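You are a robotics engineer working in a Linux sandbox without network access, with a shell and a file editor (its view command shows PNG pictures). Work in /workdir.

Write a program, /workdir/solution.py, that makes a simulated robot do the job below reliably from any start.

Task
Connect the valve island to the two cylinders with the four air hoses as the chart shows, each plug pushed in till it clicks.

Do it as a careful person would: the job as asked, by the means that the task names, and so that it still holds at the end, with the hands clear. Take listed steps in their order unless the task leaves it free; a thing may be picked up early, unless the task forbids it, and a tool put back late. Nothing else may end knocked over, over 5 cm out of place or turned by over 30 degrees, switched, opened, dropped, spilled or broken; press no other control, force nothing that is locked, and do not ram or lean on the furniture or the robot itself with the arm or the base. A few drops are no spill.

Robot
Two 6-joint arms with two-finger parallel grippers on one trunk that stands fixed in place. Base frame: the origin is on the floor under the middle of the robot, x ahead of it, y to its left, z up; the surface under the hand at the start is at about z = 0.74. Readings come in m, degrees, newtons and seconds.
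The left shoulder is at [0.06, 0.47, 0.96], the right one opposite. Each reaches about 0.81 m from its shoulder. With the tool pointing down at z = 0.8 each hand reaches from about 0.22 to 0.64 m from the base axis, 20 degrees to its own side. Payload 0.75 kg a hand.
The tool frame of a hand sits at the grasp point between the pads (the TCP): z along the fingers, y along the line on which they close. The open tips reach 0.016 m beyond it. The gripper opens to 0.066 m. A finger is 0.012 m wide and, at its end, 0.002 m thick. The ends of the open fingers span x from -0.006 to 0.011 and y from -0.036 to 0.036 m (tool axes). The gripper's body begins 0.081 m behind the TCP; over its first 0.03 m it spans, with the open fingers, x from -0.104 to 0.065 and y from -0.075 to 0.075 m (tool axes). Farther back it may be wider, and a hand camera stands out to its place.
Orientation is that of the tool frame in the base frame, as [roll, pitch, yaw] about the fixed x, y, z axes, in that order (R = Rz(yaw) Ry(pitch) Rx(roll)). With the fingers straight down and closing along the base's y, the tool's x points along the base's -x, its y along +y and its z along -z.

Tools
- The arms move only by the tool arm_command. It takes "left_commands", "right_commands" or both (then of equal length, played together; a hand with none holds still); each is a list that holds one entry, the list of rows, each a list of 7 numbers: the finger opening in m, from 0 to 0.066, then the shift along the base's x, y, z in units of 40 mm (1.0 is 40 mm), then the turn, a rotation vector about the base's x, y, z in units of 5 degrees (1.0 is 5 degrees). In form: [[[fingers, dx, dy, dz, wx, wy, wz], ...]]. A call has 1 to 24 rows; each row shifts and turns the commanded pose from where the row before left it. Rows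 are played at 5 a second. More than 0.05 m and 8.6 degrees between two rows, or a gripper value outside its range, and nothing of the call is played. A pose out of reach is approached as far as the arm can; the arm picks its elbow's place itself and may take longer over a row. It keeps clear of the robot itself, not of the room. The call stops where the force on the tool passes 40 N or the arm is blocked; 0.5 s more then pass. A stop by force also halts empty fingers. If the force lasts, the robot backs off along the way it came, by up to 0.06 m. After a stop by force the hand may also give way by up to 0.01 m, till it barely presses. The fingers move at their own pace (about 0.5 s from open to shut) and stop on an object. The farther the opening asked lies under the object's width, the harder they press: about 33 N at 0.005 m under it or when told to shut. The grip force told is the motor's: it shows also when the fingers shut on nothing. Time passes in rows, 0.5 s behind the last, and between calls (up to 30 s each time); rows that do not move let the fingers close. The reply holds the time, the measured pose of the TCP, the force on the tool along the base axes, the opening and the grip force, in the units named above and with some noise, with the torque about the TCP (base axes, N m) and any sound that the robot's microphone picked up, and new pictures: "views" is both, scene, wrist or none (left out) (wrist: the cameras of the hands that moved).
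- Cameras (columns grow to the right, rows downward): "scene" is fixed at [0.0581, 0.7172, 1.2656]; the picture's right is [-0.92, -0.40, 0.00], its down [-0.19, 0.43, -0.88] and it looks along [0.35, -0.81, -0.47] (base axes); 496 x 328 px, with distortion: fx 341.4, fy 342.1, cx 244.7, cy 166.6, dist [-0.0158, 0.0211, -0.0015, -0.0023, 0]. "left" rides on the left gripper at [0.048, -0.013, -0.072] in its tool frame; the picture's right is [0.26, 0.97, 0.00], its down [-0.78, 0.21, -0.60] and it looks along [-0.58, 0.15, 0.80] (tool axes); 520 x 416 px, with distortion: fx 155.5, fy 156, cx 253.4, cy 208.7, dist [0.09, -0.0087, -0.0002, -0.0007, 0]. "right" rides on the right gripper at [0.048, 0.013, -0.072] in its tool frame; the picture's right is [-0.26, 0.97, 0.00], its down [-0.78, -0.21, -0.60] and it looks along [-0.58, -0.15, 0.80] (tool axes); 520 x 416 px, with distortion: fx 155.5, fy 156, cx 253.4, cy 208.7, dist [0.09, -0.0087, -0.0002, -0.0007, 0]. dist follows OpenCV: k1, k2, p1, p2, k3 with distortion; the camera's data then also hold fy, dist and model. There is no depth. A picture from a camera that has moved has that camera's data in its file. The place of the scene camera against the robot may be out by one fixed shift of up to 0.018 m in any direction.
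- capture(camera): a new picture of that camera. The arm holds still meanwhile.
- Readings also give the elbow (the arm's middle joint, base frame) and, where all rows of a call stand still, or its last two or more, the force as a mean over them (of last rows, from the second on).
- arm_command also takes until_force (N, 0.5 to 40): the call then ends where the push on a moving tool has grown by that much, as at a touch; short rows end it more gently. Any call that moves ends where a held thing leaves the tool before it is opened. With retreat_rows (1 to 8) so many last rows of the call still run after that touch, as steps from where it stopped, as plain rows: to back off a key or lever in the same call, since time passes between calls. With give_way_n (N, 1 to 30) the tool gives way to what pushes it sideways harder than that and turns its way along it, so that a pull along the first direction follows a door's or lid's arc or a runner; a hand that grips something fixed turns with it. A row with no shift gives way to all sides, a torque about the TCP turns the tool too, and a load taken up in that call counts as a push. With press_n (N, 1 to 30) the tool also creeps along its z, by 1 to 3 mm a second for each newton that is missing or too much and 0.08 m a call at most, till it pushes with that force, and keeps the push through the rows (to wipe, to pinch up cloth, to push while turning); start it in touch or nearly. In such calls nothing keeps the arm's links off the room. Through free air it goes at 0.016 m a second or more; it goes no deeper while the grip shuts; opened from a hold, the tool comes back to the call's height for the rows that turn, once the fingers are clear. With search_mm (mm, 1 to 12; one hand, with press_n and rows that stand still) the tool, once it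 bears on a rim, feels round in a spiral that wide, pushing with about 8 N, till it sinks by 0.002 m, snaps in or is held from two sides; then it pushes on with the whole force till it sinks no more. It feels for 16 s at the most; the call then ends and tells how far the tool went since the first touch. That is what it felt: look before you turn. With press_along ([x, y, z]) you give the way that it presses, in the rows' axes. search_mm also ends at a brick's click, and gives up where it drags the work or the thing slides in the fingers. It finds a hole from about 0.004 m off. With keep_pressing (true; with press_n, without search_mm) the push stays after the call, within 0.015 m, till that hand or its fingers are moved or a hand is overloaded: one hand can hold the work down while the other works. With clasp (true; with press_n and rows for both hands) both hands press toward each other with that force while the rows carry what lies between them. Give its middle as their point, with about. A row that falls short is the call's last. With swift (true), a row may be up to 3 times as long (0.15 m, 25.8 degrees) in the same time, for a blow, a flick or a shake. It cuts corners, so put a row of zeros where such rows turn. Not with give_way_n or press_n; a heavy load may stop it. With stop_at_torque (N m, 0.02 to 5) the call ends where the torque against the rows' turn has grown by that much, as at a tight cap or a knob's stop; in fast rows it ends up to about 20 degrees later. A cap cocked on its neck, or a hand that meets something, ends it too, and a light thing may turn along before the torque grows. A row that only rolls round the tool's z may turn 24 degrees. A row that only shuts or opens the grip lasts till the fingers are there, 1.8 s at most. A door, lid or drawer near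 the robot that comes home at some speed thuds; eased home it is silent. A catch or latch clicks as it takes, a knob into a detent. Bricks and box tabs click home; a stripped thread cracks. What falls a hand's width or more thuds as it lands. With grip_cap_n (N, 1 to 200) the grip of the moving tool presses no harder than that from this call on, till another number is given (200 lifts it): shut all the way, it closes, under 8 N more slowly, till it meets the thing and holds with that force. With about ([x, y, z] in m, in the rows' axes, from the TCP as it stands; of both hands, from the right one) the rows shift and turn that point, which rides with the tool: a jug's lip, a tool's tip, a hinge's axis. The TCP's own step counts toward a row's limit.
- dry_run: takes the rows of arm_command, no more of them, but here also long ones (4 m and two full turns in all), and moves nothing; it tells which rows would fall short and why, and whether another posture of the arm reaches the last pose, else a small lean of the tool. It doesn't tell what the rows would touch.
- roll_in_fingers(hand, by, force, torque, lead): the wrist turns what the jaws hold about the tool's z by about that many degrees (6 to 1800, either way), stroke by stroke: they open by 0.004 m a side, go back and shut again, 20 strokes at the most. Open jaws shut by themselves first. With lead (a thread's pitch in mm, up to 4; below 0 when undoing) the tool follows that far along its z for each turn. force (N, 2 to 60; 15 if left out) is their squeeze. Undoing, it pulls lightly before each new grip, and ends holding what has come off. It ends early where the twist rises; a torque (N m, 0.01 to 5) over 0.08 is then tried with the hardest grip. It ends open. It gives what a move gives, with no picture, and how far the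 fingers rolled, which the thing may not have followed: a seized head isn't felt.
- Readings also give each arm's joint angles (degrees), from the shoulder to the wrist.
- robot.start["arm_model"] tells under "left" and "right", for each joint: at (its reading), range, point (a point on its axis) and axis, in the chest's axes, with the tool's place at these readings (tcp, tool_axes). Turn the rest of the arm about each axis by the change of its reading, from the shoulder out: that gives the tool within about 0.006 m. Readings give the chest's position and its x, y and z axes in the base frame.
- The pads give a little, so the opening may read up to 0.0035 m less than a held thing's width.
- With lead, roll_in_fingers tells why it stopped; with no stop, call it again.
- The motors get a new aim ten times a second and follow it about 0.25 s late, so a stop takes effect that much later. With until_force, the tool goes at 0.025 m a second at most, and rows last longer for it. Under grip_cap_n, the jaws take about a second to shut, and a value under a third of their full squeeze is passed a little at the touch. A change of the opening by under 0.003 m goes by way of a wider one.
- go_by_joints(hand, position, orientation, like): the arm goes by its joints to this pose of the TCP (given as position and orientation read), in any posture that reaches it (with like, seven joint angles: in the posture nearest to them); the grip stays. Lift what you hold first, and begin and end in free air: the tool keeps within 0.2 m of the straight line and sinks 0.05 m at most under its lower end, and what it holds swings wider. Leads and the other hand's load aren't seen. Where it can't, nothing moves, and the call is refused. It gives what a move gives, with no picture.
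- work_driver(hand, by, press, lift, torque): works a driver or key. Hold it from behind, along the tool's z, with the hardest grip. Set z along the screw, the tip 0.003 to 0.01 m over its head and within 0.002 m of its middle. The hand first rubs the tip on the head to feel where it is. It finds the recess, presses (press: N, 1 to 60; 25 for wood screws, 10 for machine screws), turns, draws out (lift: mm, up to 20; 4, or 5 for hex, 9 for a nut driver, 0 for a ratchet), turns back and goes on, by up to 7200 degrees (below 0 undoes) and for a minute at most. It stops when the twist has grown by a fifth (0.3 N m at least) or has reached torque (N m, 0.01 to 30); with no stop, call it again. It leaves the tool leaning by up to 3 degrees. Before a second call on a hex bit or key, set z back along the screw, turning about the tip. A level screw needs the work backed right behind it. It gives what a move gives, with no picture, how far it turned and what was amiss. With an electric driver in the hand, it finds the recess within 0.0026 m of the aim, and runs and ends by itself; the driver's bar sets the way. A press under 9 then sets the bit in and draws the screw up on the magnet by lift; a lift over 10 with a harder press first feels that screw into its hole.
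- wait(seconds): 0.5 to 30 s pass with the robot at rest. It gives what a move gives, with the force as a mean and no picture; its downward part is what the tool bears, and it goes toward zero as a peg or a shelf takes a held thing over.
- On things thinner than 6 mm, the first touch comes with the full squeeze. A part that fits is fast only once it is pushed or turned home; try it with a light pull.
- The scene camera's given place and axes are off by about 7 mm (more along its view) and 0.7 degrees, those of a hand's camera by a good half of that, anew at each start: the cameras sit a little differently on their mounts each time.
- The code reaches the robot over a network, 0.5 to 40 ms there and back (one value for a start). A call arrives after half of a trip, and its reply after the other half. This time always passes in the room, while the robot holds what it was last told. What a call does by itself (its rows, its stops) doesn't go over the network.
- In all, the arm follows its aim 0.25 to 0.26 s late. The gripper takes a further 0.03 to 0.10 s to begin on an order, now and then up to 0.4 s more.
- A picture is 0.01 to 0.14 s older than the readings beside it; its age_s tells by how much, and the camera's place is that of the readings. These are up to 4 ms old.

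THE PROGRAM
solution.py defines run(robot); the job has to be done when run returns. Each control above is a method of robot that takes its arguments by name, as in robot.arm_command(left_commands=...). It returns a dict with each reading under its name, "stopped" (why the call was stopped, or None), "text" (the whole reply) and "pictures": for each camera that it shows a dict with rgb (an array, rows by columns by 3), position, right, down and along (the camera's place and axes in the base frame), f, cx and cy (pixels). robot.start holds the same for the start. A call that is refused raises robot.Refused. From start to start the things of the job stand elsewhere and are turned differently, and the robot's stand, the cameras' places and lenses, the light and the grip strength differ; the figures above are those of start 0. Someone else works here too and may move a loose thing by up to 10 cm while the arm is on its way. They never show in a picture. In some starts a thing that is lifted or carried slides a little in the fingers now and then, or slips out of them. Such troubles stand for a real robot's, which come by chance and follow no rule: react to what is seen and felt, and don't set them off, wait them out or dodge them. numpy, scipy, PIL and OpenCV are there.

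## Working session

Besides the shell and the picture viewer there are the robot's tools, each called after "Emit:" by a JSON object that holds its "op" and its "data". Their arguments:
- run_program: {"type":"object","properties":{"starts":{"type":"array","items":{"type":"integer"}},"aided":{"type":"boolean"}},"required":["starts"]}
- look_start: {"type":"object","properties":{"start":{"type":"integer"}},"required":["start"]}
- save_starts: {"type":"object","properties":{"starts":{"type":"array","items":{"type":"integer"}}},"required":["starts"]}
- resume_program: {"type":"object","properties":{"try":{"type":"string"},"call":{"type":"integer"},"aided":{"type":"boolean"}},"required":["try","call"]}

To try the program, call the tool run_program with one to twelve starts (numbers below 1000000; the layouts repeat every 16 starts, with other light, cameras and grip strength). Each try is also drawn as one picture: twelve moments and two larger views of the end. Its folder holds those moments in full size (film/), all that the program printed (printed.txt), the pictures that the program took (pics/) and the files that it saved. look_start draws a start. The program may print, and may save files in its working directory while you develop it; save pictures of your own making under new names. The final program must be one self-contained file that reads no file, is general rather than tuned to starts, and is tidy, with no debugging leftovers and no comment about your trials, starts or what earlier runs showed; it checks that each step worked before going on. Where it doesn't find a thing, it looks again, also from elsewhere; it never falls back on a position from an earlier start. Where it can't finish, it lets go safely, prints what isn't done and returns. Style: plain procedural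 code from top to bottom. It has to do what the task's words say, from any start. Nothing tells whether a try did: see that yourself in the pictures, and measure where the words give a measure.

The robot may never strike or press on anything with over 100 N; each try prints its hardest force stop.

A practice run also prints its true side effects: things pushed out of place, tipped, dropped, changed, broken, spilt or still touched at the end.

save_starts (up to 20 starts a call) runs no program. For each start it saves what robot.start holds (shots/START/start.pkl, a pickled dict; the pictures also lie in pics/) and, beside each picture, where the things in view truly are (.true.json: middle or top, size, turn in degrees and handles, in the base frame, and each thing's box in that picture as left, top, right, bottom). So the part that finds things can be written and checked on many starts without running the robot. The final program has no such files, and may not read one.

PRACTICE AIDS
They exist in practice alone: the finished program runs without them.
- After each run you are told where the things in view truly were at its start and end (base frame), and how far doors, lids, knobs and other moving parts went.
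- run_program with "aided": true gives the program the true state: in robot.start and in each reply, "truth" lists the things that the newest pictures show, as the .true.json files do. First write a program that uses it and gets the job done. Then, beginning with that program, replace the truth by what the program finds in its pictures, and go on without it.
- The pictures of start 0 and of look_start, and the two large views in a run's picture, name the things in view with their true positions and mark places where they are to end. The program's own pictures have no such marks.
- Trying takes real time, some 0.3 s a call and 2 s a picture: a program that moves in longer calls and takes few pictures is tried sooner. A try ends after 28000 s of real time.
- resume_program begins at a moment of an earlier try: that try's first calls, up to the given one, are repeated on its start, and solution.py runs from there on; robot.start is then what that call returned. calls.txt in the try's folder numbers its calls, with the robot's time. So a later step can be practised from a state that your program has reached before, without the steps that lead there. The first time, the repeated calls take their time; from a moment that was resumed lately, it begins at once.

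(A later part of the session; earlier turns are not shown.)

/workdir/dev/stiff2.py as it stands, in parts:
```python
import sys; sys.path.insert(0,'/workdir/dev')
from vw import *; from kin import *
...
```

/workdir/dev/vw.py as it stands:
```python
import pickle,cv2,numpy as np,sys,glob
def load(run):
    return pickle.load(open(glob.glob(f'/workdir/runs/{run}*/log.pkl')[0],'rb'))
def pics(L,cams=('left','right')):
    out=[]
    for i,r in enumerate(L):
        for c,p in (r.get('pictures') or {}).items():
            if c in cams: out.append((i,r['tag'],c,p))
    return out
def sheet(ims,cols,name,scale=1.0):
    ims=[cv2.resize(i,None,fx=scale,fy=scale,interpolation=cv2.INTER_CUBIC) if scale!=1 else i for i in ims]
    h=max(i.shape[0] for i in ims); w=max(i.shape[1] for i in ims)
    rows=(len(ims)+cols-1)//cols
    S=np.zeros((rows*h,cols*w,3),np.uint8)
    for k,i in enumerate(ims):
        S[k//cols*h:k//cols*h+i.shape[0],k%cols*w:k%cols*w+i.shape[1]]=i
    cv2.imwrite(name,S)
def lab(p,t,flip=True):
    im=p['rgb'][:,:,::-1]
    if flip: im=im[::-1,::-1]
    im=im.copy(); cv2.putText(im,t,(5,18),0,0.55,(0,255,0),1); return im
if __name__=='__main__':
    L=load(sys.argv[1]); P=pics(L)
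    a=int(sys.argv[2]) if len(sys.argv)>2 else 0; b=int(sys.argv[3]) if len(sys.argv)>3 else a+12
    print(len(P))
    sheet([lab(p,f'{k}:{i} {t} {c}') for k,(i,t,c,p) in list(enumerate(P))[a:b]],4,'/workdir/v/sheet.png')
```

Emit:
{"op": "run_program", "data": {"starts": [8,9,10,11,12,13,14,15], "aided": true}}

```text
start 8: the program ran to its end; ended at 8 s after 4 calls; force stops 0; side effects: none; picture: runs/015_start8/film.png
truly, at the start (base frame, m): blue hose middle [0.412, 0.061, 0.746]; hose plug middle [0.377, 0.348, 0.748], turned 10.0 degrees; hose plug middle [0.424, -0.228, 0.748], turned 179.0 degrees; yellow hose middle [0.382, 0.085, 0.745]; hose plug middle [0.412, 0.372, 0.748], turned 0.0 degrees; hose plug middle [0.309, -0.196, 0.748], turned 163.0 degrees; blue hose middle [0.348, 0.124, 0.746]; hose plug middle [0.317, 0.412, 0.748], turned 6.0 degrees; hose plug middle [0.384, -0.164, 0.748], turned -171.0 degrees; yellow hose middle [0.248, 0.021, 0.744]; hose plug middle [0.231, 0.311, 0.748], turned 3.0 degrees; hose plug middle [0.265, -0.268, 0.748], turned -177.0 degrees; air line chart middle [0.749, -0.047, 0.898], turned -96.0 degrees
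truly, at the end (base frame, m): blue hose middle [0.412, 0.061, 0.746]; hose plug middle [0.377, 0.348, 0.748], turned 10.0 degrees; hose plug middle [0.424, -0.228, 0.748], turned 179.0 degrees; yellow hose middle [0.382, 0.085, 0.745]; hose plug middle [0.412, 0.372, 0.748], turned 0.0 degrees; hose plug middle [0.309, -0.196, 0.748], turned 163.0 degrees; blue hose middle [0.348, 0.124, 0.746]; hose plug middle [0.317, 0.412, 0.748], turned 6.0 degrees; hose plug middle [0.384, -0.164, 0.748], turned -171.0 degrees; yellow hose middle [0.248, 0.021, 0.744]; hose plug middle [0.231, 0.311, 0.748], turned 3.0 degrees; hose plug middle [0.265, -0.268, 0.748], turned -177.0 degrees

start 9: the program ran to its end; ended at 8 s after 4 calls; force stops 0; side effects: none; picture: runs/015_start9/film.png
truly, at the start (base frame, m): blue hose middle [0.456, -0.017, 0.745]; hose plug middle [0.501, 0.268, 0.748], turned 1.0 degrees; hose plug middle [0.393, -0.3, 0.748], turned 169.0 degrees; yellow hose middle [0.423, 0.16, 0.745]; hose plug middle [0.479, 0.444, 0.748], turned -7.0 degrees; hose plug middle [0.383, -0.127, 0.748], turned 179.0 degrees; blue hose middle [0.426, 0.048, 0.746]; hose plug middle [0.442, 0.337, 0.748], turned -5.0 degrees; hose plug middle [0.441, -0.241, 0.748], turned -180.0 degrees; yellow hose middle [0.309, 0.097, 0.744]; hose plug middle [0.3, 0.387, 0.748], turned 2.0 degrees; hose plug middle [0.318, -0.193, 0.748], turned -178.0 degrees
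truly, at the end (base frame, m): blue hose middle [0.456, -0.017, 0.745]; hose plug middle [0.501, 0.268, 0.748], turned 1.0 degrees; hose plug middle [0.393, -0.3, 0.748], turned 169.0 degrees; yellow hose middle [0.423, 0.16, 0.745]; hose plug middle [0.479, 0.444, 0.748], turned -7.0 degrees; hose plug middle [0.383, -0.127, 0.748], turned 179.0 degrees; blue hose middle [0.426, 0.048, 0.746]; hose plug middle [0.442, 0.337, 0.748], turned -5.0 degrees; hose plug middle [0.441, -0.241, 0.748], turned -180.0 degrees; yellow hose middle [0.309, 0.097, 0.744]; hose plug middle [0.3, 0.387, 0.748], turned 2.0 degrees; hose plug middle [0.318, -0.193, 0.748], turned -178.0 degrees

start 10: the program ran to its end; ended at 8 s after 4 calls; force stops 0; side effects: none; picture: runs/015_start10/film.png
truly, at the start (base frame, m): blue hose middle [0.447, -0.05, 0.744]; hose plug middle [0.444, 0.24, 0.748], turned 0.0 degrees; hose plug middle [0.449, -0.34, 0.748], turned -180.0 degrees; yellow hose middle [0.482, 0.174, 0.744]; hose plug middle [0.479, 0.464, 0.748], turned 1.0 degrees; hose plug middle [0.486, -0.116, 0.748], turned -179.0 degrees; blue hose middle [0.35, 0.02, 0.745]; hose plug middle [0.262, 0.289, 0.748], turned 33.0 degrees; hose plug middle [0.371, -0.267, 0.748], turned -178.0 degrees; yellow hose middle [0.337, 0.092, 0.744]; hose plug middle [0.367, 0.381, 0.748], turned -6.0 degrees; hose plug middle [0.311, -0.197, 0.748], turned 175.0 degrees
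truly, at the end (base frame, m): blue hose middle [0.447, -0.05, 0.744]; hose plug middle [0.444, 0.24, 0.748], turned 0.0 degrees; hose plug middle [0.449, -0.34, 0.748], turned -180.0 degrees; yellow hose middle [0.482, 0.174, 0.744]; hose plug middle [0.479, 0.464, 0.748], turned 1.0 degrees; hose plug middle [0.486, -0.116, 0.748], turned -179.0 degrees; blue hose middle [0.35, 0.02, 0.745]; hose plug middle [0.262, 0.289, 0.748], turned 33.0 degrees; hose plug middle [0.371, -0.267, 0.748], turned -178.0 degrees; yellow hose middle [0.337, 0.092, 0.744]; hose plug middle [0.367, 0.381, 0.748], turned -6.0 degrees; hose plug middle [0.311, -0.197, 0.748], turned 175.0 degrees

start 11: the program ran to its end; ended at 8 s after 4 calls; force stops 0; side effects: none; picture: runs/015_start11/film.png
truly, at the start (base frame, m): blue hose middle [0.458, -0.168, 0.744]; hose plug middle [0.444, 0.122, 0.748], turned 1.0 degrees; hose plug middle [0.476, -0.457, 0.748], turned -176.0 degrees; yellow hose middle [0.407, -0.037, 0.744]; hose plug middle [0.399, 0.252, 0.748], turned 2.0 degrees; hose plug middle [0.415, -0.327, 0.748], turned -178.0 degrees; blue hose middle [0.428, 0.057, 0.744]; hose plug middle [0.424, 0.347, 0.748], turned 1.0 degrees; hose plug middle [0.432, -0.233, 0.748], turned -179.0 degrees; yellow hose middle [0.293, 0.016, 0.744]; hose plug middle [0.307, 0.306, 0.748], turned -3.0 degrees; hose plug middle [0.278, -0.273, 0.748], turned 177.0 degrees
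truly, at the end (base frame, m): blue hose middle [0.458, -0.168, 0.744]; hose plug middle [0.444, 0.122, 0.748], turned 1.0 degrees; hose plug middle [0.476, -0.457, 0.748], turned -176.0 degrees; yellow hose middle [0.407, -0.037, 0.744]; hose plug middle [0.399, 0.252, 0.748], turned 2.0 degrees; hose plug middle [0.415, -0.327, 0.748], turned -178.0 degrees; blue hose middle [0.428, 0.057, 0.744]; hose plug middle [0.424, 0.347, 0.748], turned 1.0 degrees; hose plug middle [0.432, -0.233, 0.748], turned -179.0 degrees; yellow hose middle [0.293, 0.016, 0.744]; hose plug middle [0.307, 0.306, 0.748], turned -3.0 degrees; hose plug middle [0.278, -0.273, 0.748], turned 177.0 degrees

start 12: the program ran to its end; ended at 8 s after 4 calls; force stops 0; side effects: none; picture: runs/015_start12/film.png
truly, at the start (base frame, m): blue hose middle [0.416, 0.0, 0.744]; hose plug middle [0.399, 0.29, 0.748], turned 3.0 degrees; hose plug middle [0.434, -0.289, 0.748], turned -177.0 degrees; yellow hose middle [0.341, -0.084, 0.745]; hose plug middle [0.28, 0.199, 0.748], turned 13.0 degrees; hose plug middle [0.399, -0.366, 0.748], turned -164.0 degrees; blue hose middle [0.348, 0.01, 0.745]; hose plug middle [0.305, 0.296, 0.748], turned 19.0 degrees; hose plug middle [0.372, -0.277, 0.755], turned 176.0 degrees; yellow hose middle [0.248, 0.02, 0.744]; hose plug middle [0.234, 0.31, 0.748], turned 3.0 degrees; hose plug middle [0.263, -0.27, 0.748], turned -177.0 degrees; air line chart middle [0.732, -0.046, 0.898], turned -100.0 degrees
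truly, at the end (base frame, m): blue hose middle [0.416, 0.0, 0.744]; hose plug middle [0.399, 0.29, 0.748], turned 3.0 degrees; hose plug middle [0.434, -0.289, 0.748], turned -177.0 degrees; yellow hose middle [0.341, -0.084, 0.745]; hose plug middle [0.28, 0.199, 0.748], turned 13.0 degrees; hose plug middle [0.399, -0.366, 0.748], turned -164.0 degrees; blue hose middle [0.348, 0.01, 0.745]; hose plug middle [0.305, 0.296, 0.748], turned 19.0 degrees; hose plug middle [0.372, -0.277, 0.755], turned 176.0 degrees; yellow hose middle [0.248, 0.02, 0.744]; hose plug middle [0.234, 0.31, 0.748], turned 3.0 degrees; hose plug middle [0.263, -0.27, 0.748], turned -177.0 degrees

start 13: the program ran to its end; ended at 8 s after 4 calls; force stops 0; side effects: none; picture: runs/015_start13/film.png
truly, at the start (base frame, m): blue hose middle [0.459, -0.063, 0.745]; hose plug middle [0.403, 0.219, 0.748], turned 24.0 degrees; hose plug middle [0.474, -0.352, 0.748], turned -177.0 degrees; yellow hose middle [0.439, 0.039, 0.744]; hose plug middle [0.459, 0.329, 0.748], turned -2.0 degrees; hose plug middle [0.427, -0.251, 0.748], turned 178.0 degrees; blue hose middle [0.38, -0.095, 0.744]; hose plug middle [0.329, 0.191, 0.748], turned 10.0 degrees; hose plug middle [0.43, -0.38, 0.748], turned -170.0 degrees; yellow hose middle [0.307, -0.015, 0.744]; hose plug middle [0.303, 0.275, 0.748], turned 1.0 degrees; hose plug middle [0.311, -0.305, 0.748], turned -179.0 degrees
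truly, at the end (base frame, m): blue hose middle [0.459, -0.063, 0.745]; hose plug middle [0.403, 0.219, 0.748], turned 24.0 degrees; hose plug middle [0.474, -0.352, 0.748], turned -177.0 degrees; yellow hose middle [0.439, 0.039, 0.744]; hose plug middle [0.459, 0.329, 0.748], turned -2.0 degrees; hose plug middle [0.427, -0.251, 0.748], turned 178.0 degrees; blue hose middle [0.38, -0.095, 0.744]; hose plug middle [0.329, 0.191, 0.748], turned 10.0 degrees; hose plug middle [0.43, -0.38, 0.748], turned -170.0 degrees; yellow hose middle [0.307, -0.015, 0.744]; hose plug middle [0.303, 0.275, 0.748], turned 1.0 degrees; hose plug middle [0.311, -0.305, 0.748], turned -179.0 degrees

start 14: the program ran to its end; ended at 8 s after 4 calls; force stops 0; side effects: none; picture: runs/015_start14/film.png
truly, at the start (base frame, m): blue hose middle [0.397, -0.151, 0.747]; hose plug middle [0.434, 0.137, 0.748], turned -3.0 degrees; hose plug middle [0.373, -0.44, 0.748], turned 177.0 degrees; yellow hose middle [0.372, -0.03, 0.744]; hose plug middle [0.419, 0.256, 0.748], turned -5.0 degrees; hose plug middle [0.342, -0.317, 0.748], turned -178.0 degrees; blue hose middle [0.382, -0.167, 0.745]; hose plug middle [0.371, 0.121, 0.748], turned -6.0 degrees; hose plug middle [0.411, -0.456, 0.748], turned -179.0 degrees; yellow hose middle [0.27, -0.12, 0.744]; hose plug middle [0.263, 0.17, 0.748], turned 2.0 degrees; hose plug middle [0.278, -0.41, 0.748], turned -178.0 degrees
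truly, at the end (base frame, m): blue hose middle [0.397, -0.151, 0.747]; hose plug middle [0.434, 0.137, 0.748], turned -3.0 degrees; hose plug middle [0.373, -0.44, 0.748], turned 177.0 degrees; yellow hose middle [0.372, -0.03, 0.744]; hose plug middle [0.419, 0.256, 0.748], turned -5.0 degrees; hose plug middle [0.342, -0.317, 0.748], turned -178.0 degrees; blue hose middle [0.382, -0.167, 0.745]; hose plug middle [0.371, 0.121, 0.748], turned -6.0 degrees; hose plug middle [0.411, -0.456, 0.748], turned -179.0 degrees; yellow hose middle [0.27, -0.12, 0.744]; hose plug middle [0.263, 0.17, 0.748], turned 2.0 degrees; hose plug middle [0.278, -0.41, 0.748], turned -178.0 degrees; air line chart middle [0.72, -0.071, 0.898], turned -94.0 degrees

start 15: the program ran to its end; ended at 8 s after 4 calls; force stops 0; side effects: none; picture: runs/015_start15/film.png
truly, at the start (base frame, m): blue hose middle [0.4, -0.089, 0.744]; hose plug middle [0.399, 0.201, 0.748], turned 0.0 degrees; hose plug middle [0.402, -0.38, 0.748], turned -180.0 degrees; yellow hose middle [0.368, 0.074, 0.744]; hose plug middle [0.399, 0.362, 0.748], turned -6.0 degrees; hose plug middle [0.337, -0.214, 0.748], turned 174.0 degrees; blue hose middle [0.281, -0.083, 0.744]; hose plug middle [0.282, 0.207, 0.748], turned 0.0 degrees; hose plug middle [0.282, -0.373, 0.748], turned -179.0 degrees; yellow hose middle [0.284, 0.105, 0.746]; hose plug middle [0.238, 0.383, 0.748], turned -1.0 degrees; hose plug middle [0.434, -0.127, 0.748], turned -132.0 degrees; air line chart middle [0.749, -0.097, 0.898], turned -88.0 degrees
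truly, at the end (base frame, m): blue hose middle [0.4, -0.089, 0.744]; hose plug middle [0.399, 0.201, 0.748], turned 0.0 degrees; hose plug middle [0.402, -0.38, 0.748], turned -180.0 degrees; yellow hose middle [0.368, 0.074, 0.744]; hose plug middle [0.399, 0.362, 0.748], turned -6.0 degrees; hose plug middle [0.337, -0.214, 0.748], turned 174.0 degrees; blue hose middle [0.281, -0.083, 0.744]; hose plug middle [0.282, 0.207, 0.748], turned 0.0 degrees; hose plug middle [0.282, -0.373, 0.748], turned -179.0 degrees; yellow hose middle [0.284, 0.105, 0.746]; hose plug middle [0.238, 0.383, 0.748], turned -1.0 degrees; hose plug middle [0.434, -0.127, 0.748], turned -132.0 degrees
```

```bash
cd /workdir; python3 - <<'E'
import sys; sys.path.insert(0,'dev')
from vw import *
ims=[]
for s in (7,12):
    L=pickle.load(open(glob.glob(f'runs/01[45]_start{s}/log.pkl')[0],'rb'))
    for c in ('left','right'):
        for i in (1,2,3,4): ims.append(lab(L[i]['pictures'][c],f"{s} {c} {L[i]['tag']}"))
sheet(ims,4,'v/sheet.png',1)
E
```

```text
(no output)
```

View /workdir/v/sheet.png

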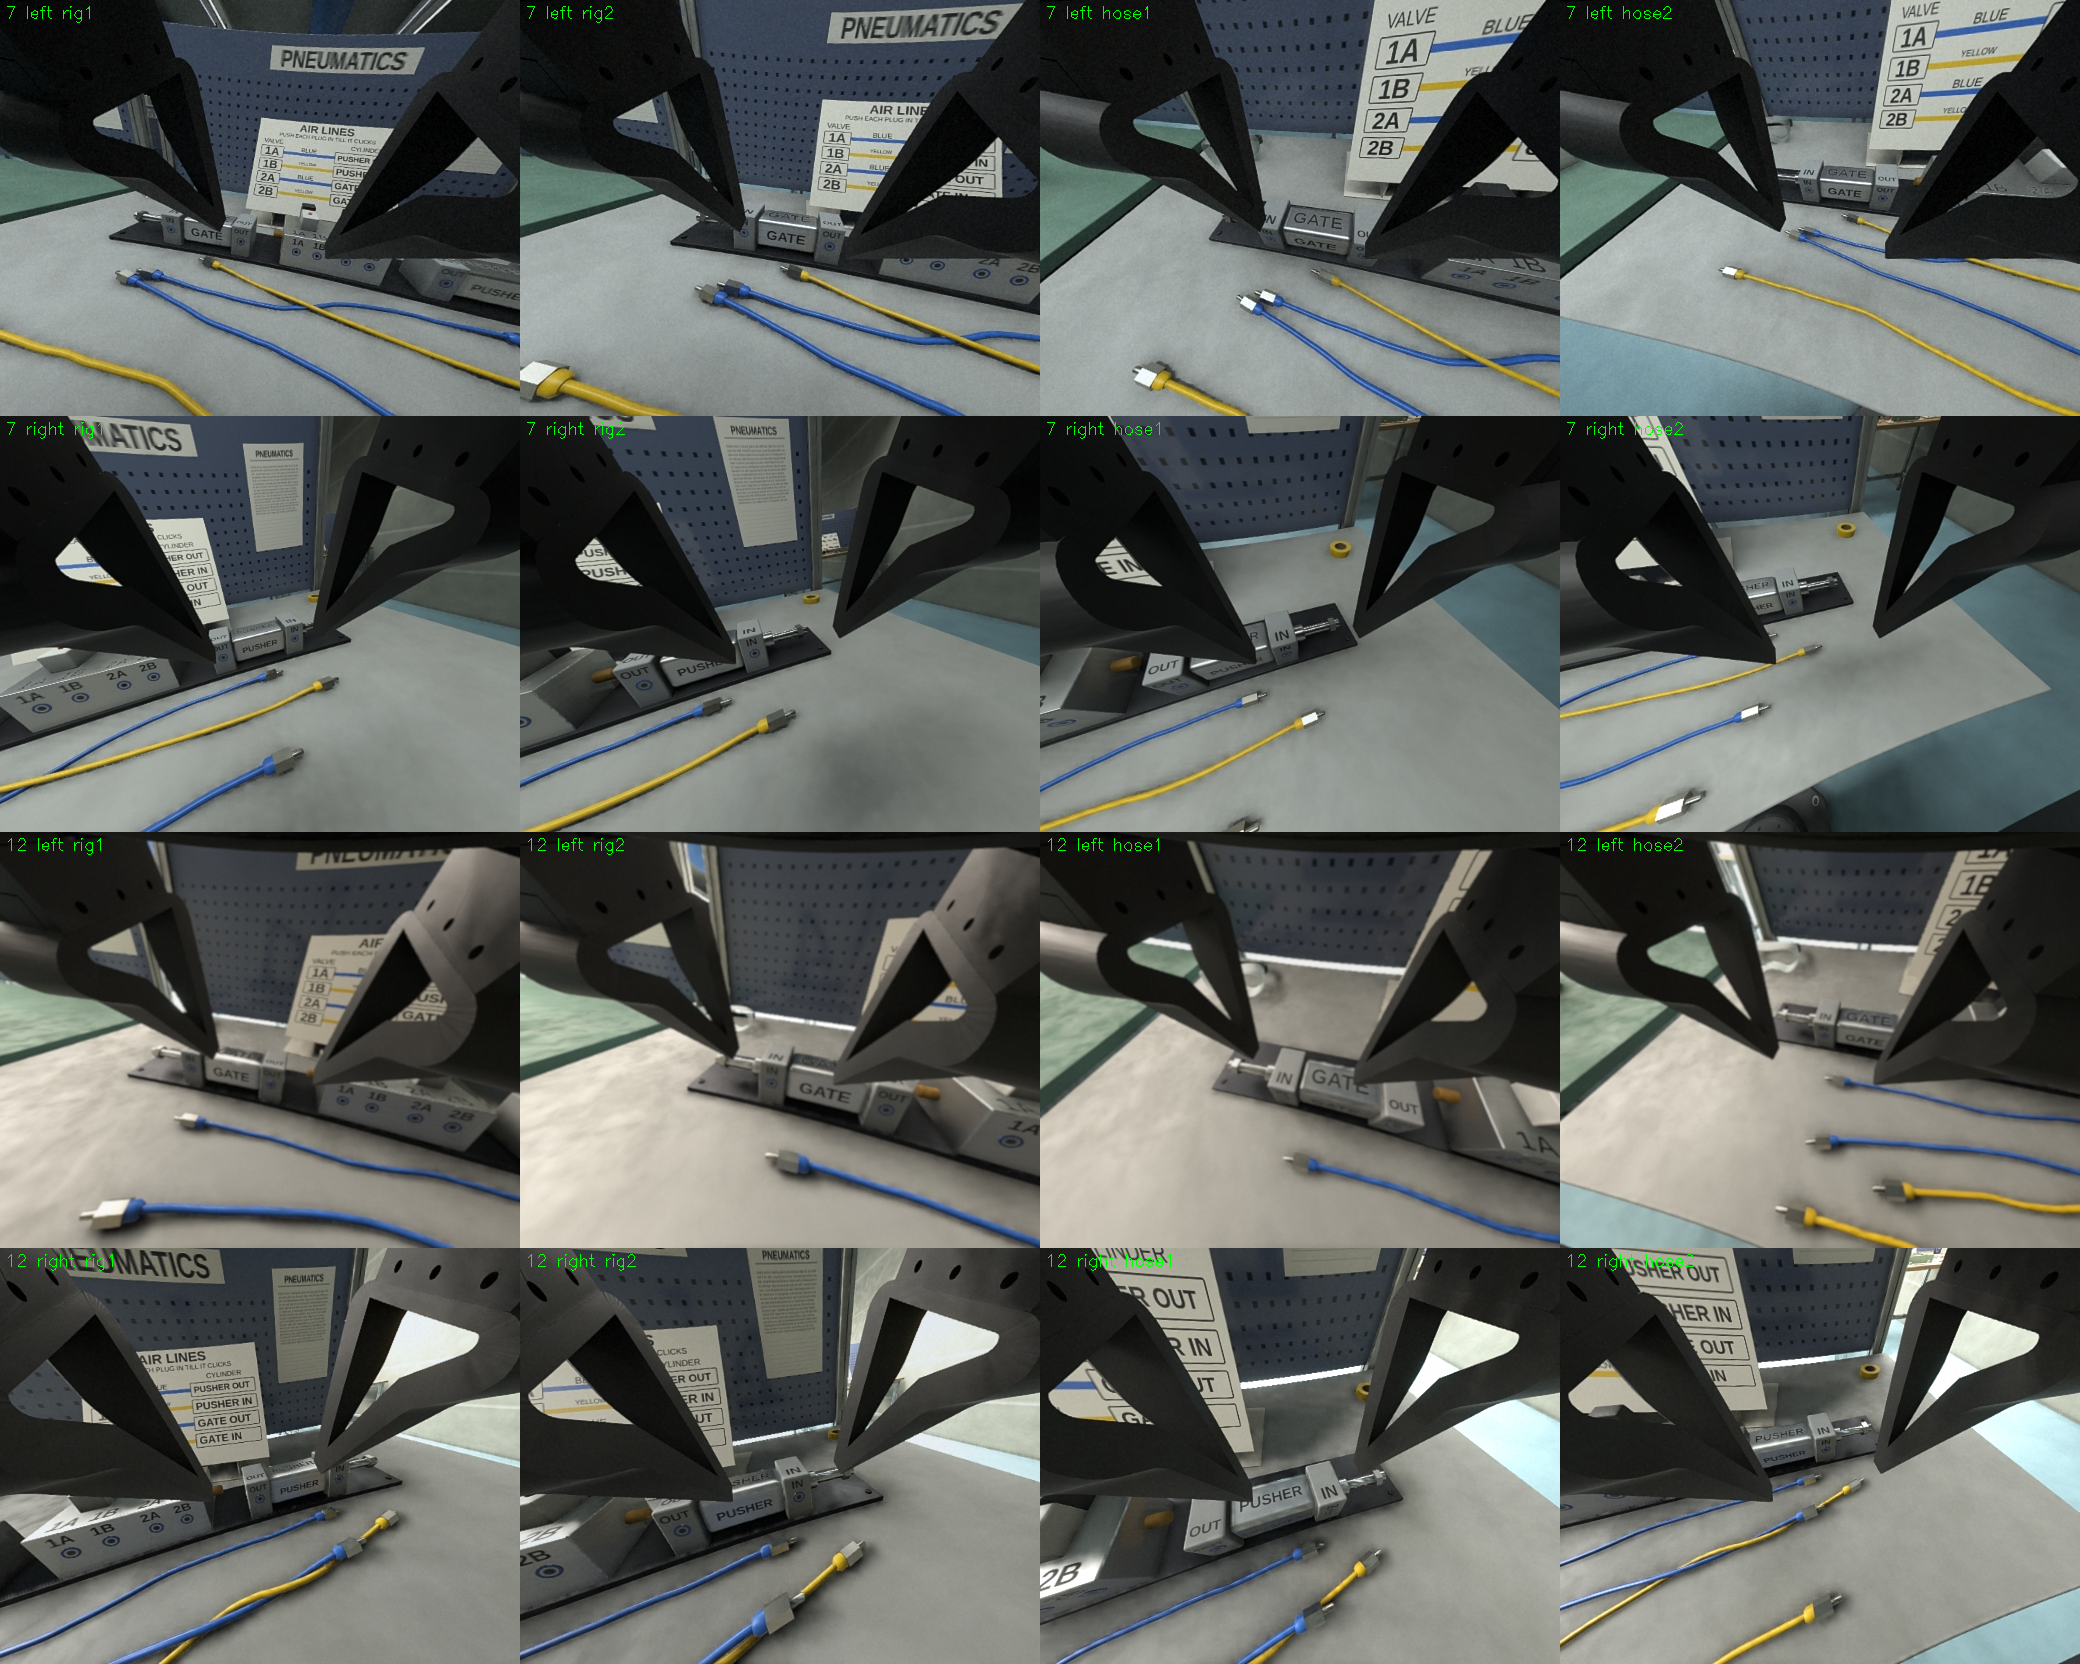

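```bash
cd /workdir; python3 - <<'E'
import sys; sys.path.insert(0,'dev')
from vw import *
def z(p,x0=215,y0=190,x1=335,y1=290,s=5,g=0.6):
    im=p['rgb'][::-1,::-1,::-1][y0:y1,x0:x1]
    im=(255*(im/255.)**g).astype(np.uint8)
    return cv2.resize(im,None,fx=s,fy=s,interpolation=cv2.INTER_CUBIC)
P=pics(load('013')); Q=pics(load('004')); R=pics(load('010'))
print([(k,q[1],q[2]) for k,q in enumerate(Q)])
sheet([z(Q[8][3],215,180,335,280),z(Q[9][3],215,180,335,280),z(Q[13][3],215,180,335,280),z(P[5][3],215,180,335,280),z(R[1][3],215,180,335,280),z(R[3][3],215,180,335,280)],3,'v/sheet.png')
E
```

```text
[(0, 'start', 'right'), (1, 'start', 'left'), (2, 'above', 'left'), (3, 'touch', 'left'), (4, 'shut', 'left'), (5, 'lift', 'left'), (6, 'above', 'right'), (7, 'touch', 'right'), (8, 'shut', 'right'), (9, 'lift', 'right'), (10, 'turn', 'left'), (11, 'front', 'left'), (12, 'turn', 'right'), (13, 'front', 'right')]
```

View /workdir/v/sheet.png

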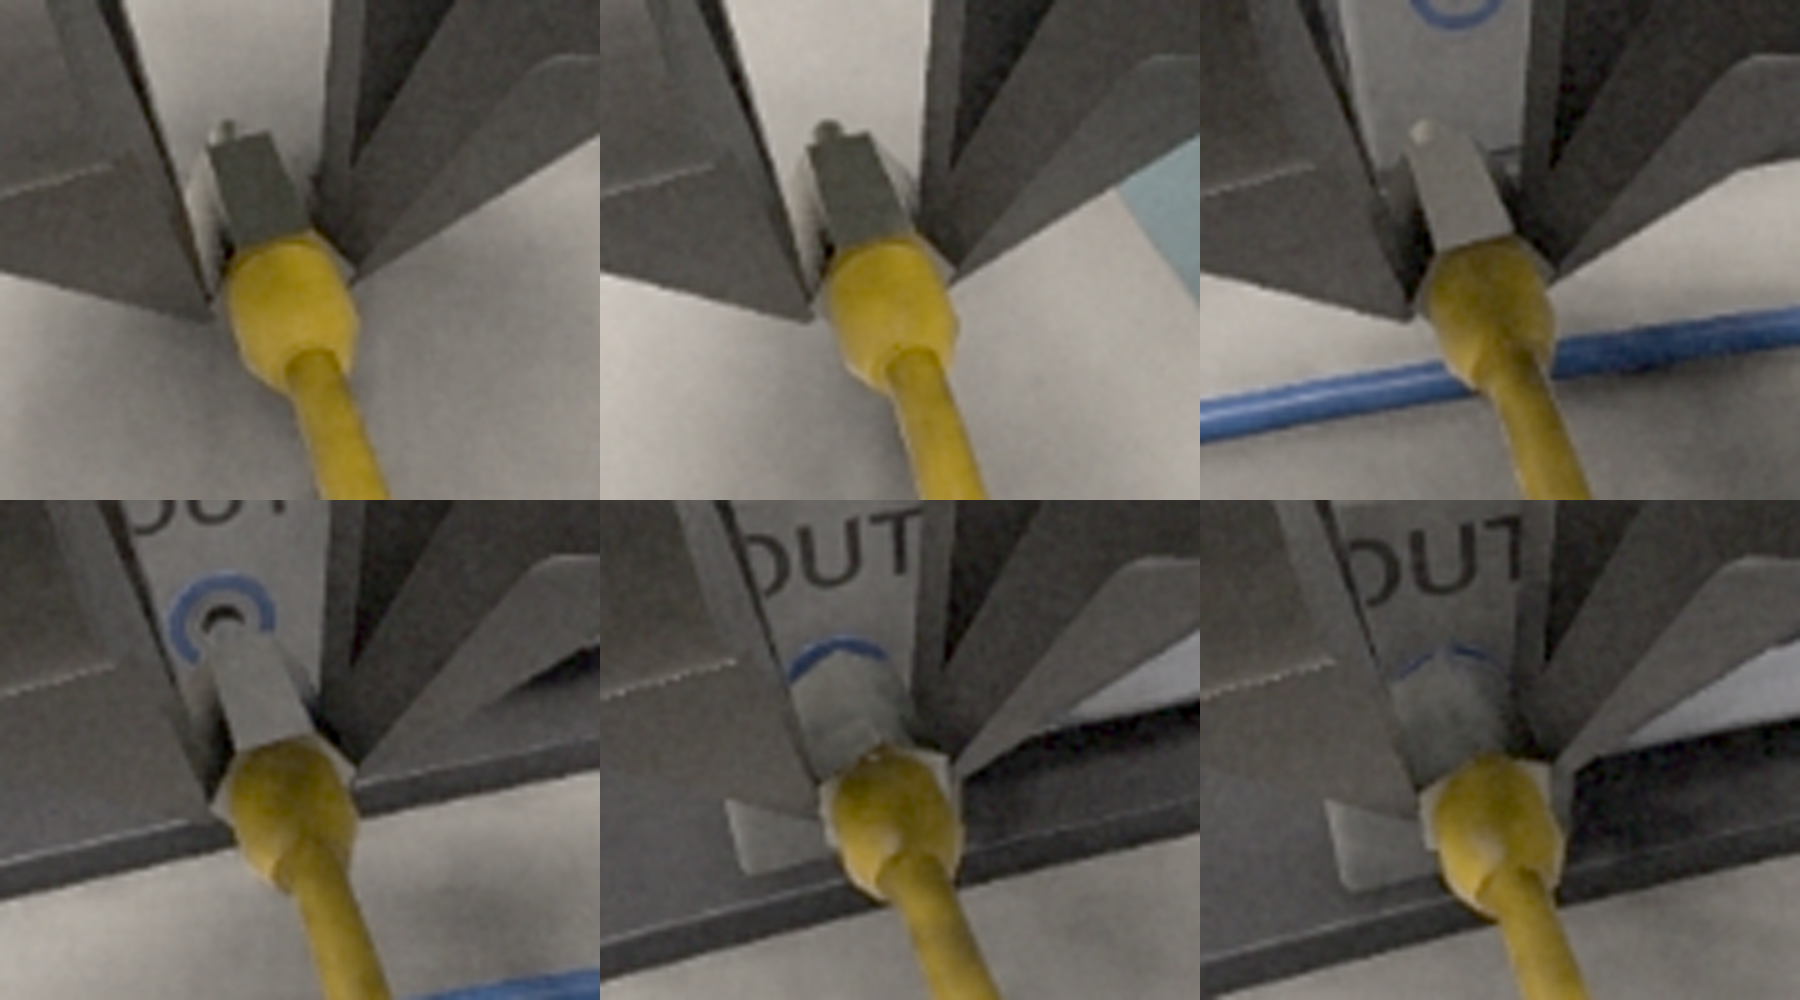

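```bash
cd /workdir; mkdir -p src; cat > src/a_base.py <<'E'
"""Connects a valve island to two cylinders with four push-in air hoses.

Each hand works from its own camera: it finds the rig and the plugs, picks a plug off
the table, measures how the plug sits in the fingers, lines it up with its port and
pushes it in till it snaps.  Lengths are in metres, angles in radians unless named.
"""
import cv2
import numpy as np
from scipy.ndimage import map_coordinates
from scipy.spatial.transform import Rotation

MM = 0.001
DEG = np.pi / 180
X, Y, Z = np.eye(3)
HANDS = ("left", "right")
SIDE = {"left": 1, "right": -1}
TABLE = 0.74

# The rig's own frame: x into the port faces, y to the left, z up from the table.
PORT_Y = {"GATE IN": 0.330, "GATE OUT": 0.180, "1A": 0.065, "1B": 0.025,
          "2A": -0.025, "2B": -0.065, "PUSHER OUT": -0.180, "PUSHER IN": -0.330}
PORT_Z = 0.048


# ---------------------------------------------------------------- geometry

def turn(vector):
    return Rotation.from_rotvec(vector).as_matrix()


def turn_between(start, end):
    return Rotation.from_matrix(end @ start.T).as_rotvec()


def unit(v):
    return v / np.maximum(np.linalg.norm(v, axis=-1, keepdims=True), 1e-12)


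def wrap(angle):
    return (angle + np.pi) % (2 * np.pi) - np.pi


def attitude(yaw=0.0, tilt=0.0, roll=0.0):
    """Tool axes: fingers down, tipped forward by tilt, rolled about the forward line."""
    return turn(yaw * Z) @ turn(roll * X) @ turn(-tilt * Y) @ np.diag([-1.0, 1.0, -1.0])


def read_pose(reply, hand):
    axes = Rotation.from_euler("xyz", reply[hand + "_orientation"], degrees=True)
    return np.array(reply[hand + "_position"], float), axes.as_matrix()

E
cat > src/b_pic.py <<'E'

# ---------------------------------------------------------------- pictures

def make_view(reply, hand):
    """A hand's picture with its grey and colour maps and the poses that belong to it."""
    picture = reply["pictures"][hand]
    tcp, tool = read_pose(reply, hand)
    u, _, vt = np.linalg.svd(np.array([picture[k] for k in ("right", "down", "along")]).T)
    rgb = np.asarray(picture["rgb"], np.float32)
    mat = rgb[:150].reshape(-1, 3)
    mat = mat[(mat.min(1) > 0.7 * mat.max(1)) & (mat.min(1) > 40) & (mat.max(1) < 250)]
    if len(mat) > 500:
        cast = np.median(mat / mat.mean(1, keepdims=True), axis=0)
        rgb = rgb / cast.astype(np.float32)
    red, green, blue = cv2.split(rgb)
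    total = cv2.GaussianBlur(red + green + blue, (0, 0), 1.0) + 30
    return {"hand": hand, "lens": picture, "tcp": tcp, "tool": tool,
            "opening": reply[hand + "_grip_width"],
            "eye": tool.T @ (np.array(picture["position"]) - tcp), "axes": tool.T @ u @ vt,
            "grey": (red + green + blue) / 3,
            "blue": (blue - red) / total, "yellow": (0.5 * (red + green) - blue) / total}


def project(view, points):
    """Pixels of points given in the tool's frame."""
    lens = view["lens"]
    local = (points - view["eye"]) @ view["axes"]
    depth = np.maximum(local[..., 2], 1e-3)
    x, y = np.clip(local[..., 0] / depth, -2, 2), np.clip(local[..., 1] / depth, -2, 2)
    k1, k2, p1, p2, k3 = lens["dist"]
    r2 = x * x + y * y
    gain = 1 + r2 * (k1 + r2 * (k2 + r2 * k3))
    u = x * gain + 2 * p1 * x * y + p2 * (r2 + 2 * x * x)
    v = y * gain + p1 * (r2 + 2 * y * y) + 2 * p2 * x * y
    return np.stack([lens["f"] * u + lens["cx"], lens["fy"] * v + lens["cy"]], -1)


def sight_lines(view, pixels):
    """Directions of pixels in the tool's frame."""
    lens = view["lens"]
    matrix = np.array([[lens["f"], 0, lens["cx"]], [0, lens["fy"], lens["cy"]], [0, 0, 1.0]])
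    flat = cv2.undistortPointsIter(np.asarray(pixels, float).reshape(-1, 1, 2), matrix,
                                   np.array(lens["dist"], float), None, None, (3, 40, 1e-8))
    flat = flat.reshape(-1, 2)
    return unit(np.c_[flat, np.ones(len(flat))]) @ view["axes"].T


def sample(image, pixels):
    return map_coordinates(image, [pixels[..., 1], pixels[..., 0]], order=1, mode="nearest")


def in_frame(view, pixels, margin=4):
    rows, columns = view["grey"].shape
    return ((pixels > margin) & (pixels < [columns - 1 - margin, rows - 1 - margin])).all(-1)


# ---------------------------------------------------------------- fitting outlines

def segment(start, end, count, outward, kind):
    """Marks along an edge, as rows of point, tangent, outward direction and kind."""
    start, end = np.array(start, float), np.array(end, float)
    points = start + (np.arange(count)[:, None] + 0.5) / count * (end - start)
    return np.c_[points, np.tile(np.r_[unit(end - start), outward, kind], (count, 1))]


# Kinds of mark: darker inside, any step in grey, the end of a colour, a blue line.
DARK, STEP, BLUE, YELLOW, RING = range(5)


def responses(view, marks, reach):
    """How well the picture shows each mark at half-pixel offsets along its normal."""
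    points, kinds = marks[:, :3], marks[:, 9]
    pixels = project(view, points)
    tangent = unit(project(view, points + 1e-4 * marks[:, 3:6]) - pixels)
    normal = tangent[:, ::-1] * [1, -1]
    outward = project(view, points + 1e-4 * marks[:, 6:9]) - pixels
    normal *= np.where((normal * outward).sum(1) < 0, -1, 1)[:, None]
    offsets = np.arange(-reach - 2, reach + 2.01, 0.5)
    grid = (pixels[:, None, None] + offsets[:, None, None] * normal[:, None, None]
            + np.array([-1.0, 0, 1])[:, None] * tangent[:, None, None])
    score = np.zeros((len(marks), len(offsets) - 8))
    for kind in np.unique(kinds):
        mine = kinds == kind
        name = "grey" if kind in (DARK, STEP) else "yellow" if kind == YELLOW else "blue"
        line = sample(view[name], grid[mine]).mean(2)
        before, middle, after = line[:, 2:-6], line[:, 4:-4], line[:, 6:-2]
        if kind == RING:
            score[mine] = (middle - 0.5 * (line[:, :-8] + line[:, 8:])) / 0.04
        elif kind in (BLUE, YELLOW):
            score[mine] = (before - after) / 0.10
        else:
            step = (after - before) / (0.15 * line.mean(1, keepdims=True) + 6)
            score[mine] = step if kind == DARK else np.abs(step)
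    return pixels, normal, offsets[4:-4], score


def match(view, marks, reach):
    """The nearest clear edge of each mark: its pixel, its normal and how far to trust it."""
    pixels, normal, offsets, score = responses(view, marks, reach)
    inner = score[:, 1:-1]
    peaks = np.where((inner >= score[:, :-2]) & (inner >= score[:, 2:]), inner, 0)
    best = np.argmax(np.sqrt(np.maximum(peaks, 0)) / (1 + (offsets[1:-1] / reach) ** 2), axis=1)
    rows = np.arange(len(marks))
    low, top, high = (score[rows, best + k] for k in range(3))
    shift = offsets[best + 1] + 0.25 * np.clip((high - low) / np.maximum(2 * top - low - high, 1e-6), -1, 1)
    trust = np.clip((peaks[rows, best] - 0.25) / 0.75, 0, 1) * in_frame(view, pixels)
    return pixels + shift[:, None] * normal, normal, trust


def fit_outline(view, outline, values, prior, spread, reaches, visible=None):
    """Moves the values till outline(values), marks in the tool's frame, lies on the picture.

    Returns the values and, for each mark, how well the picture bears it out (0 to 1,
    or nan where it cannot be seen).
    """
    values = np.array(values, float)
    for reach in reaches:
        marks = outline(values)
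        found, normal, trust = match(view, marks, reach)
        seen = in_frame(view, project(view, marks[:, :3]))
        if visible:
            seen &= visible(marks)
        trust *= seen

        def misses(trial):
            return ((project(view, outline(trial)[:, :3]) - found) * normal).sum(1)

        miss = misses(values)
        slopes = np.array([(misses(values + 1e-3 * d) - miss) / 1e-3 for d in np.diag(spread)]).T
        step = np.zeros(len(values))
        for scale in (0.5 * reach, 0.3 * reach, 0.2 * reach + 0.2, 0.2 * reach + 0.2):
            weight = trust / (1 + ((miss + slopes @ step) / scale) ** 2) ** 2 / (2 * scale ** 2)
            step = -np.linalg.solve(slopes.T @ (weight[:, None] * slopes) + np.eye(len(values)),
                                    slopes.T @ (weight * miss) + (values - prior) / spread)
        values += step * spread
    support = trust * np.exp(-0.5 * (misses(values) / 0.8) ** 2)
    return values, np.where(seen, support, np.nan)

E
cat > dev/T.py <<'E'
import sys,glob,pickle,os
sys.path.insert(0,'/workdir/dev')
from vw import sheet
for f in sorted(glob.glob('/workdir/src/[a-d]_*.py')): exec(compile(open(f).read(),f,'exec'))
np.set_printoptions(precision=2,suppress=True,linewidth=200)
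def log(run,s=None):
    g=sorted(glob.glob(f'/workdir/runs/{run}_start{"*" if s is None else s}/log.pkl'))[0]; return pickle.load(open(g,'rb'))
def survey(s): return log('01[45]',s)
def show(view,marks=None,sup=None,box=None,s=2,g=0.7,text='',pts=None):
    im=view['lens']['rgb'][::-1,::-1,::-1]; H,W=im.shape[:2]
    x0,y0,x1,y1=box or (0,0,W,H)
    im=(255*(im[y0:y1,x0:x1]/255.)**g).astype(np.uint8)
    im=cv2.resize(im,None,fx=s,fy=s,interpolation=cv2.INTER_CUBIC)
    def P(p): return (int(round(((W-1-p[0]-x0+.5)*s-.5)*16)),int(round(((H-1-p[1]-y0+.5)*s-.5)*16)))
    if marks is not None:
        for i,p in enumerate(project(view,marks[:,:3])):
            c=(0,255,0) if sup is None else (255,0,255) if np.isnan(sup[i]) else (0,int(255*min(1,sup[i]*1.5)),int(255*(1-sup[i])))
            cv2.circle(im,P(p),16 if s<3 else 20,c,-1,cv2.LINE_AA,4)
    if pts is not None:
        for p in pts: cv2.circle(im,P(p),64,(0,0,255),1,cv2.LINE_AA,4)
    cv2.putText(im,text,(4,14),0,.45,(0,255,255),1); return im
E
cat > dev/t1.py <<'E'
exec(open('/workdir/dev/T.py').read())
ims=[]
for s,i,h in((7,4,'right'),(7,4,'left'),(12,4,'right'),(3,4,'left')):
    v=make_view(survey(s)[i],h); w=0.033
    m=np.vstack([np.vstack([segment((-.006,k*w,.016),(.006,k*w,.016),6,Z,0),segment((-.006,k*w,.016),(-.006-.04*.19,k*w,-.024),12,-X,0),segment((.006,k*w,.016),(.006+.04*.19,k*w,-.024),12,-X,0),segment((.006,k*(w+.002),.016),(.006+.04*.19,k*(w+.002+.04*.5),-.024),12,-X,0)]) for k in(1,-1)])
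    ims.append(show(v,m,box=(150,130,390,270),s=4,g=.45)); print(v['eye']*1000,v['axes'],v['opening'])
sheet(ims,2,'/workdir/v/a.png')
E
python3 dev/t1.py
```

```text
[ 47.62  12.51 -72.01] [[-0.26 -0.78 -0.58]
 [ 0.97 -0.2  -0.15]
 [ 0.   -0.6   0.8 ]] 0.066
[ 48.37 -13.57 -72.38] [[ 0.26 -0.78 -0.58]
 [ 0.97  0.21  0.15]
 [ 0.   -0.6   0.8 ]] 0.066
[ 48.16  13.52 -72.07] [[-0.26 -0.78 -0.58]
 [ 0.97 -0.21 -0.15]
 [ 0.   -0.6   0.8 ]] 0.066
[ 48.48 -13.08 -72.67] [[ 0.26 -0.78 -0.58]
 [ 0.97  0.2   0.15]
 [ 0.   -0.6   0.8 ]] 0.066
```

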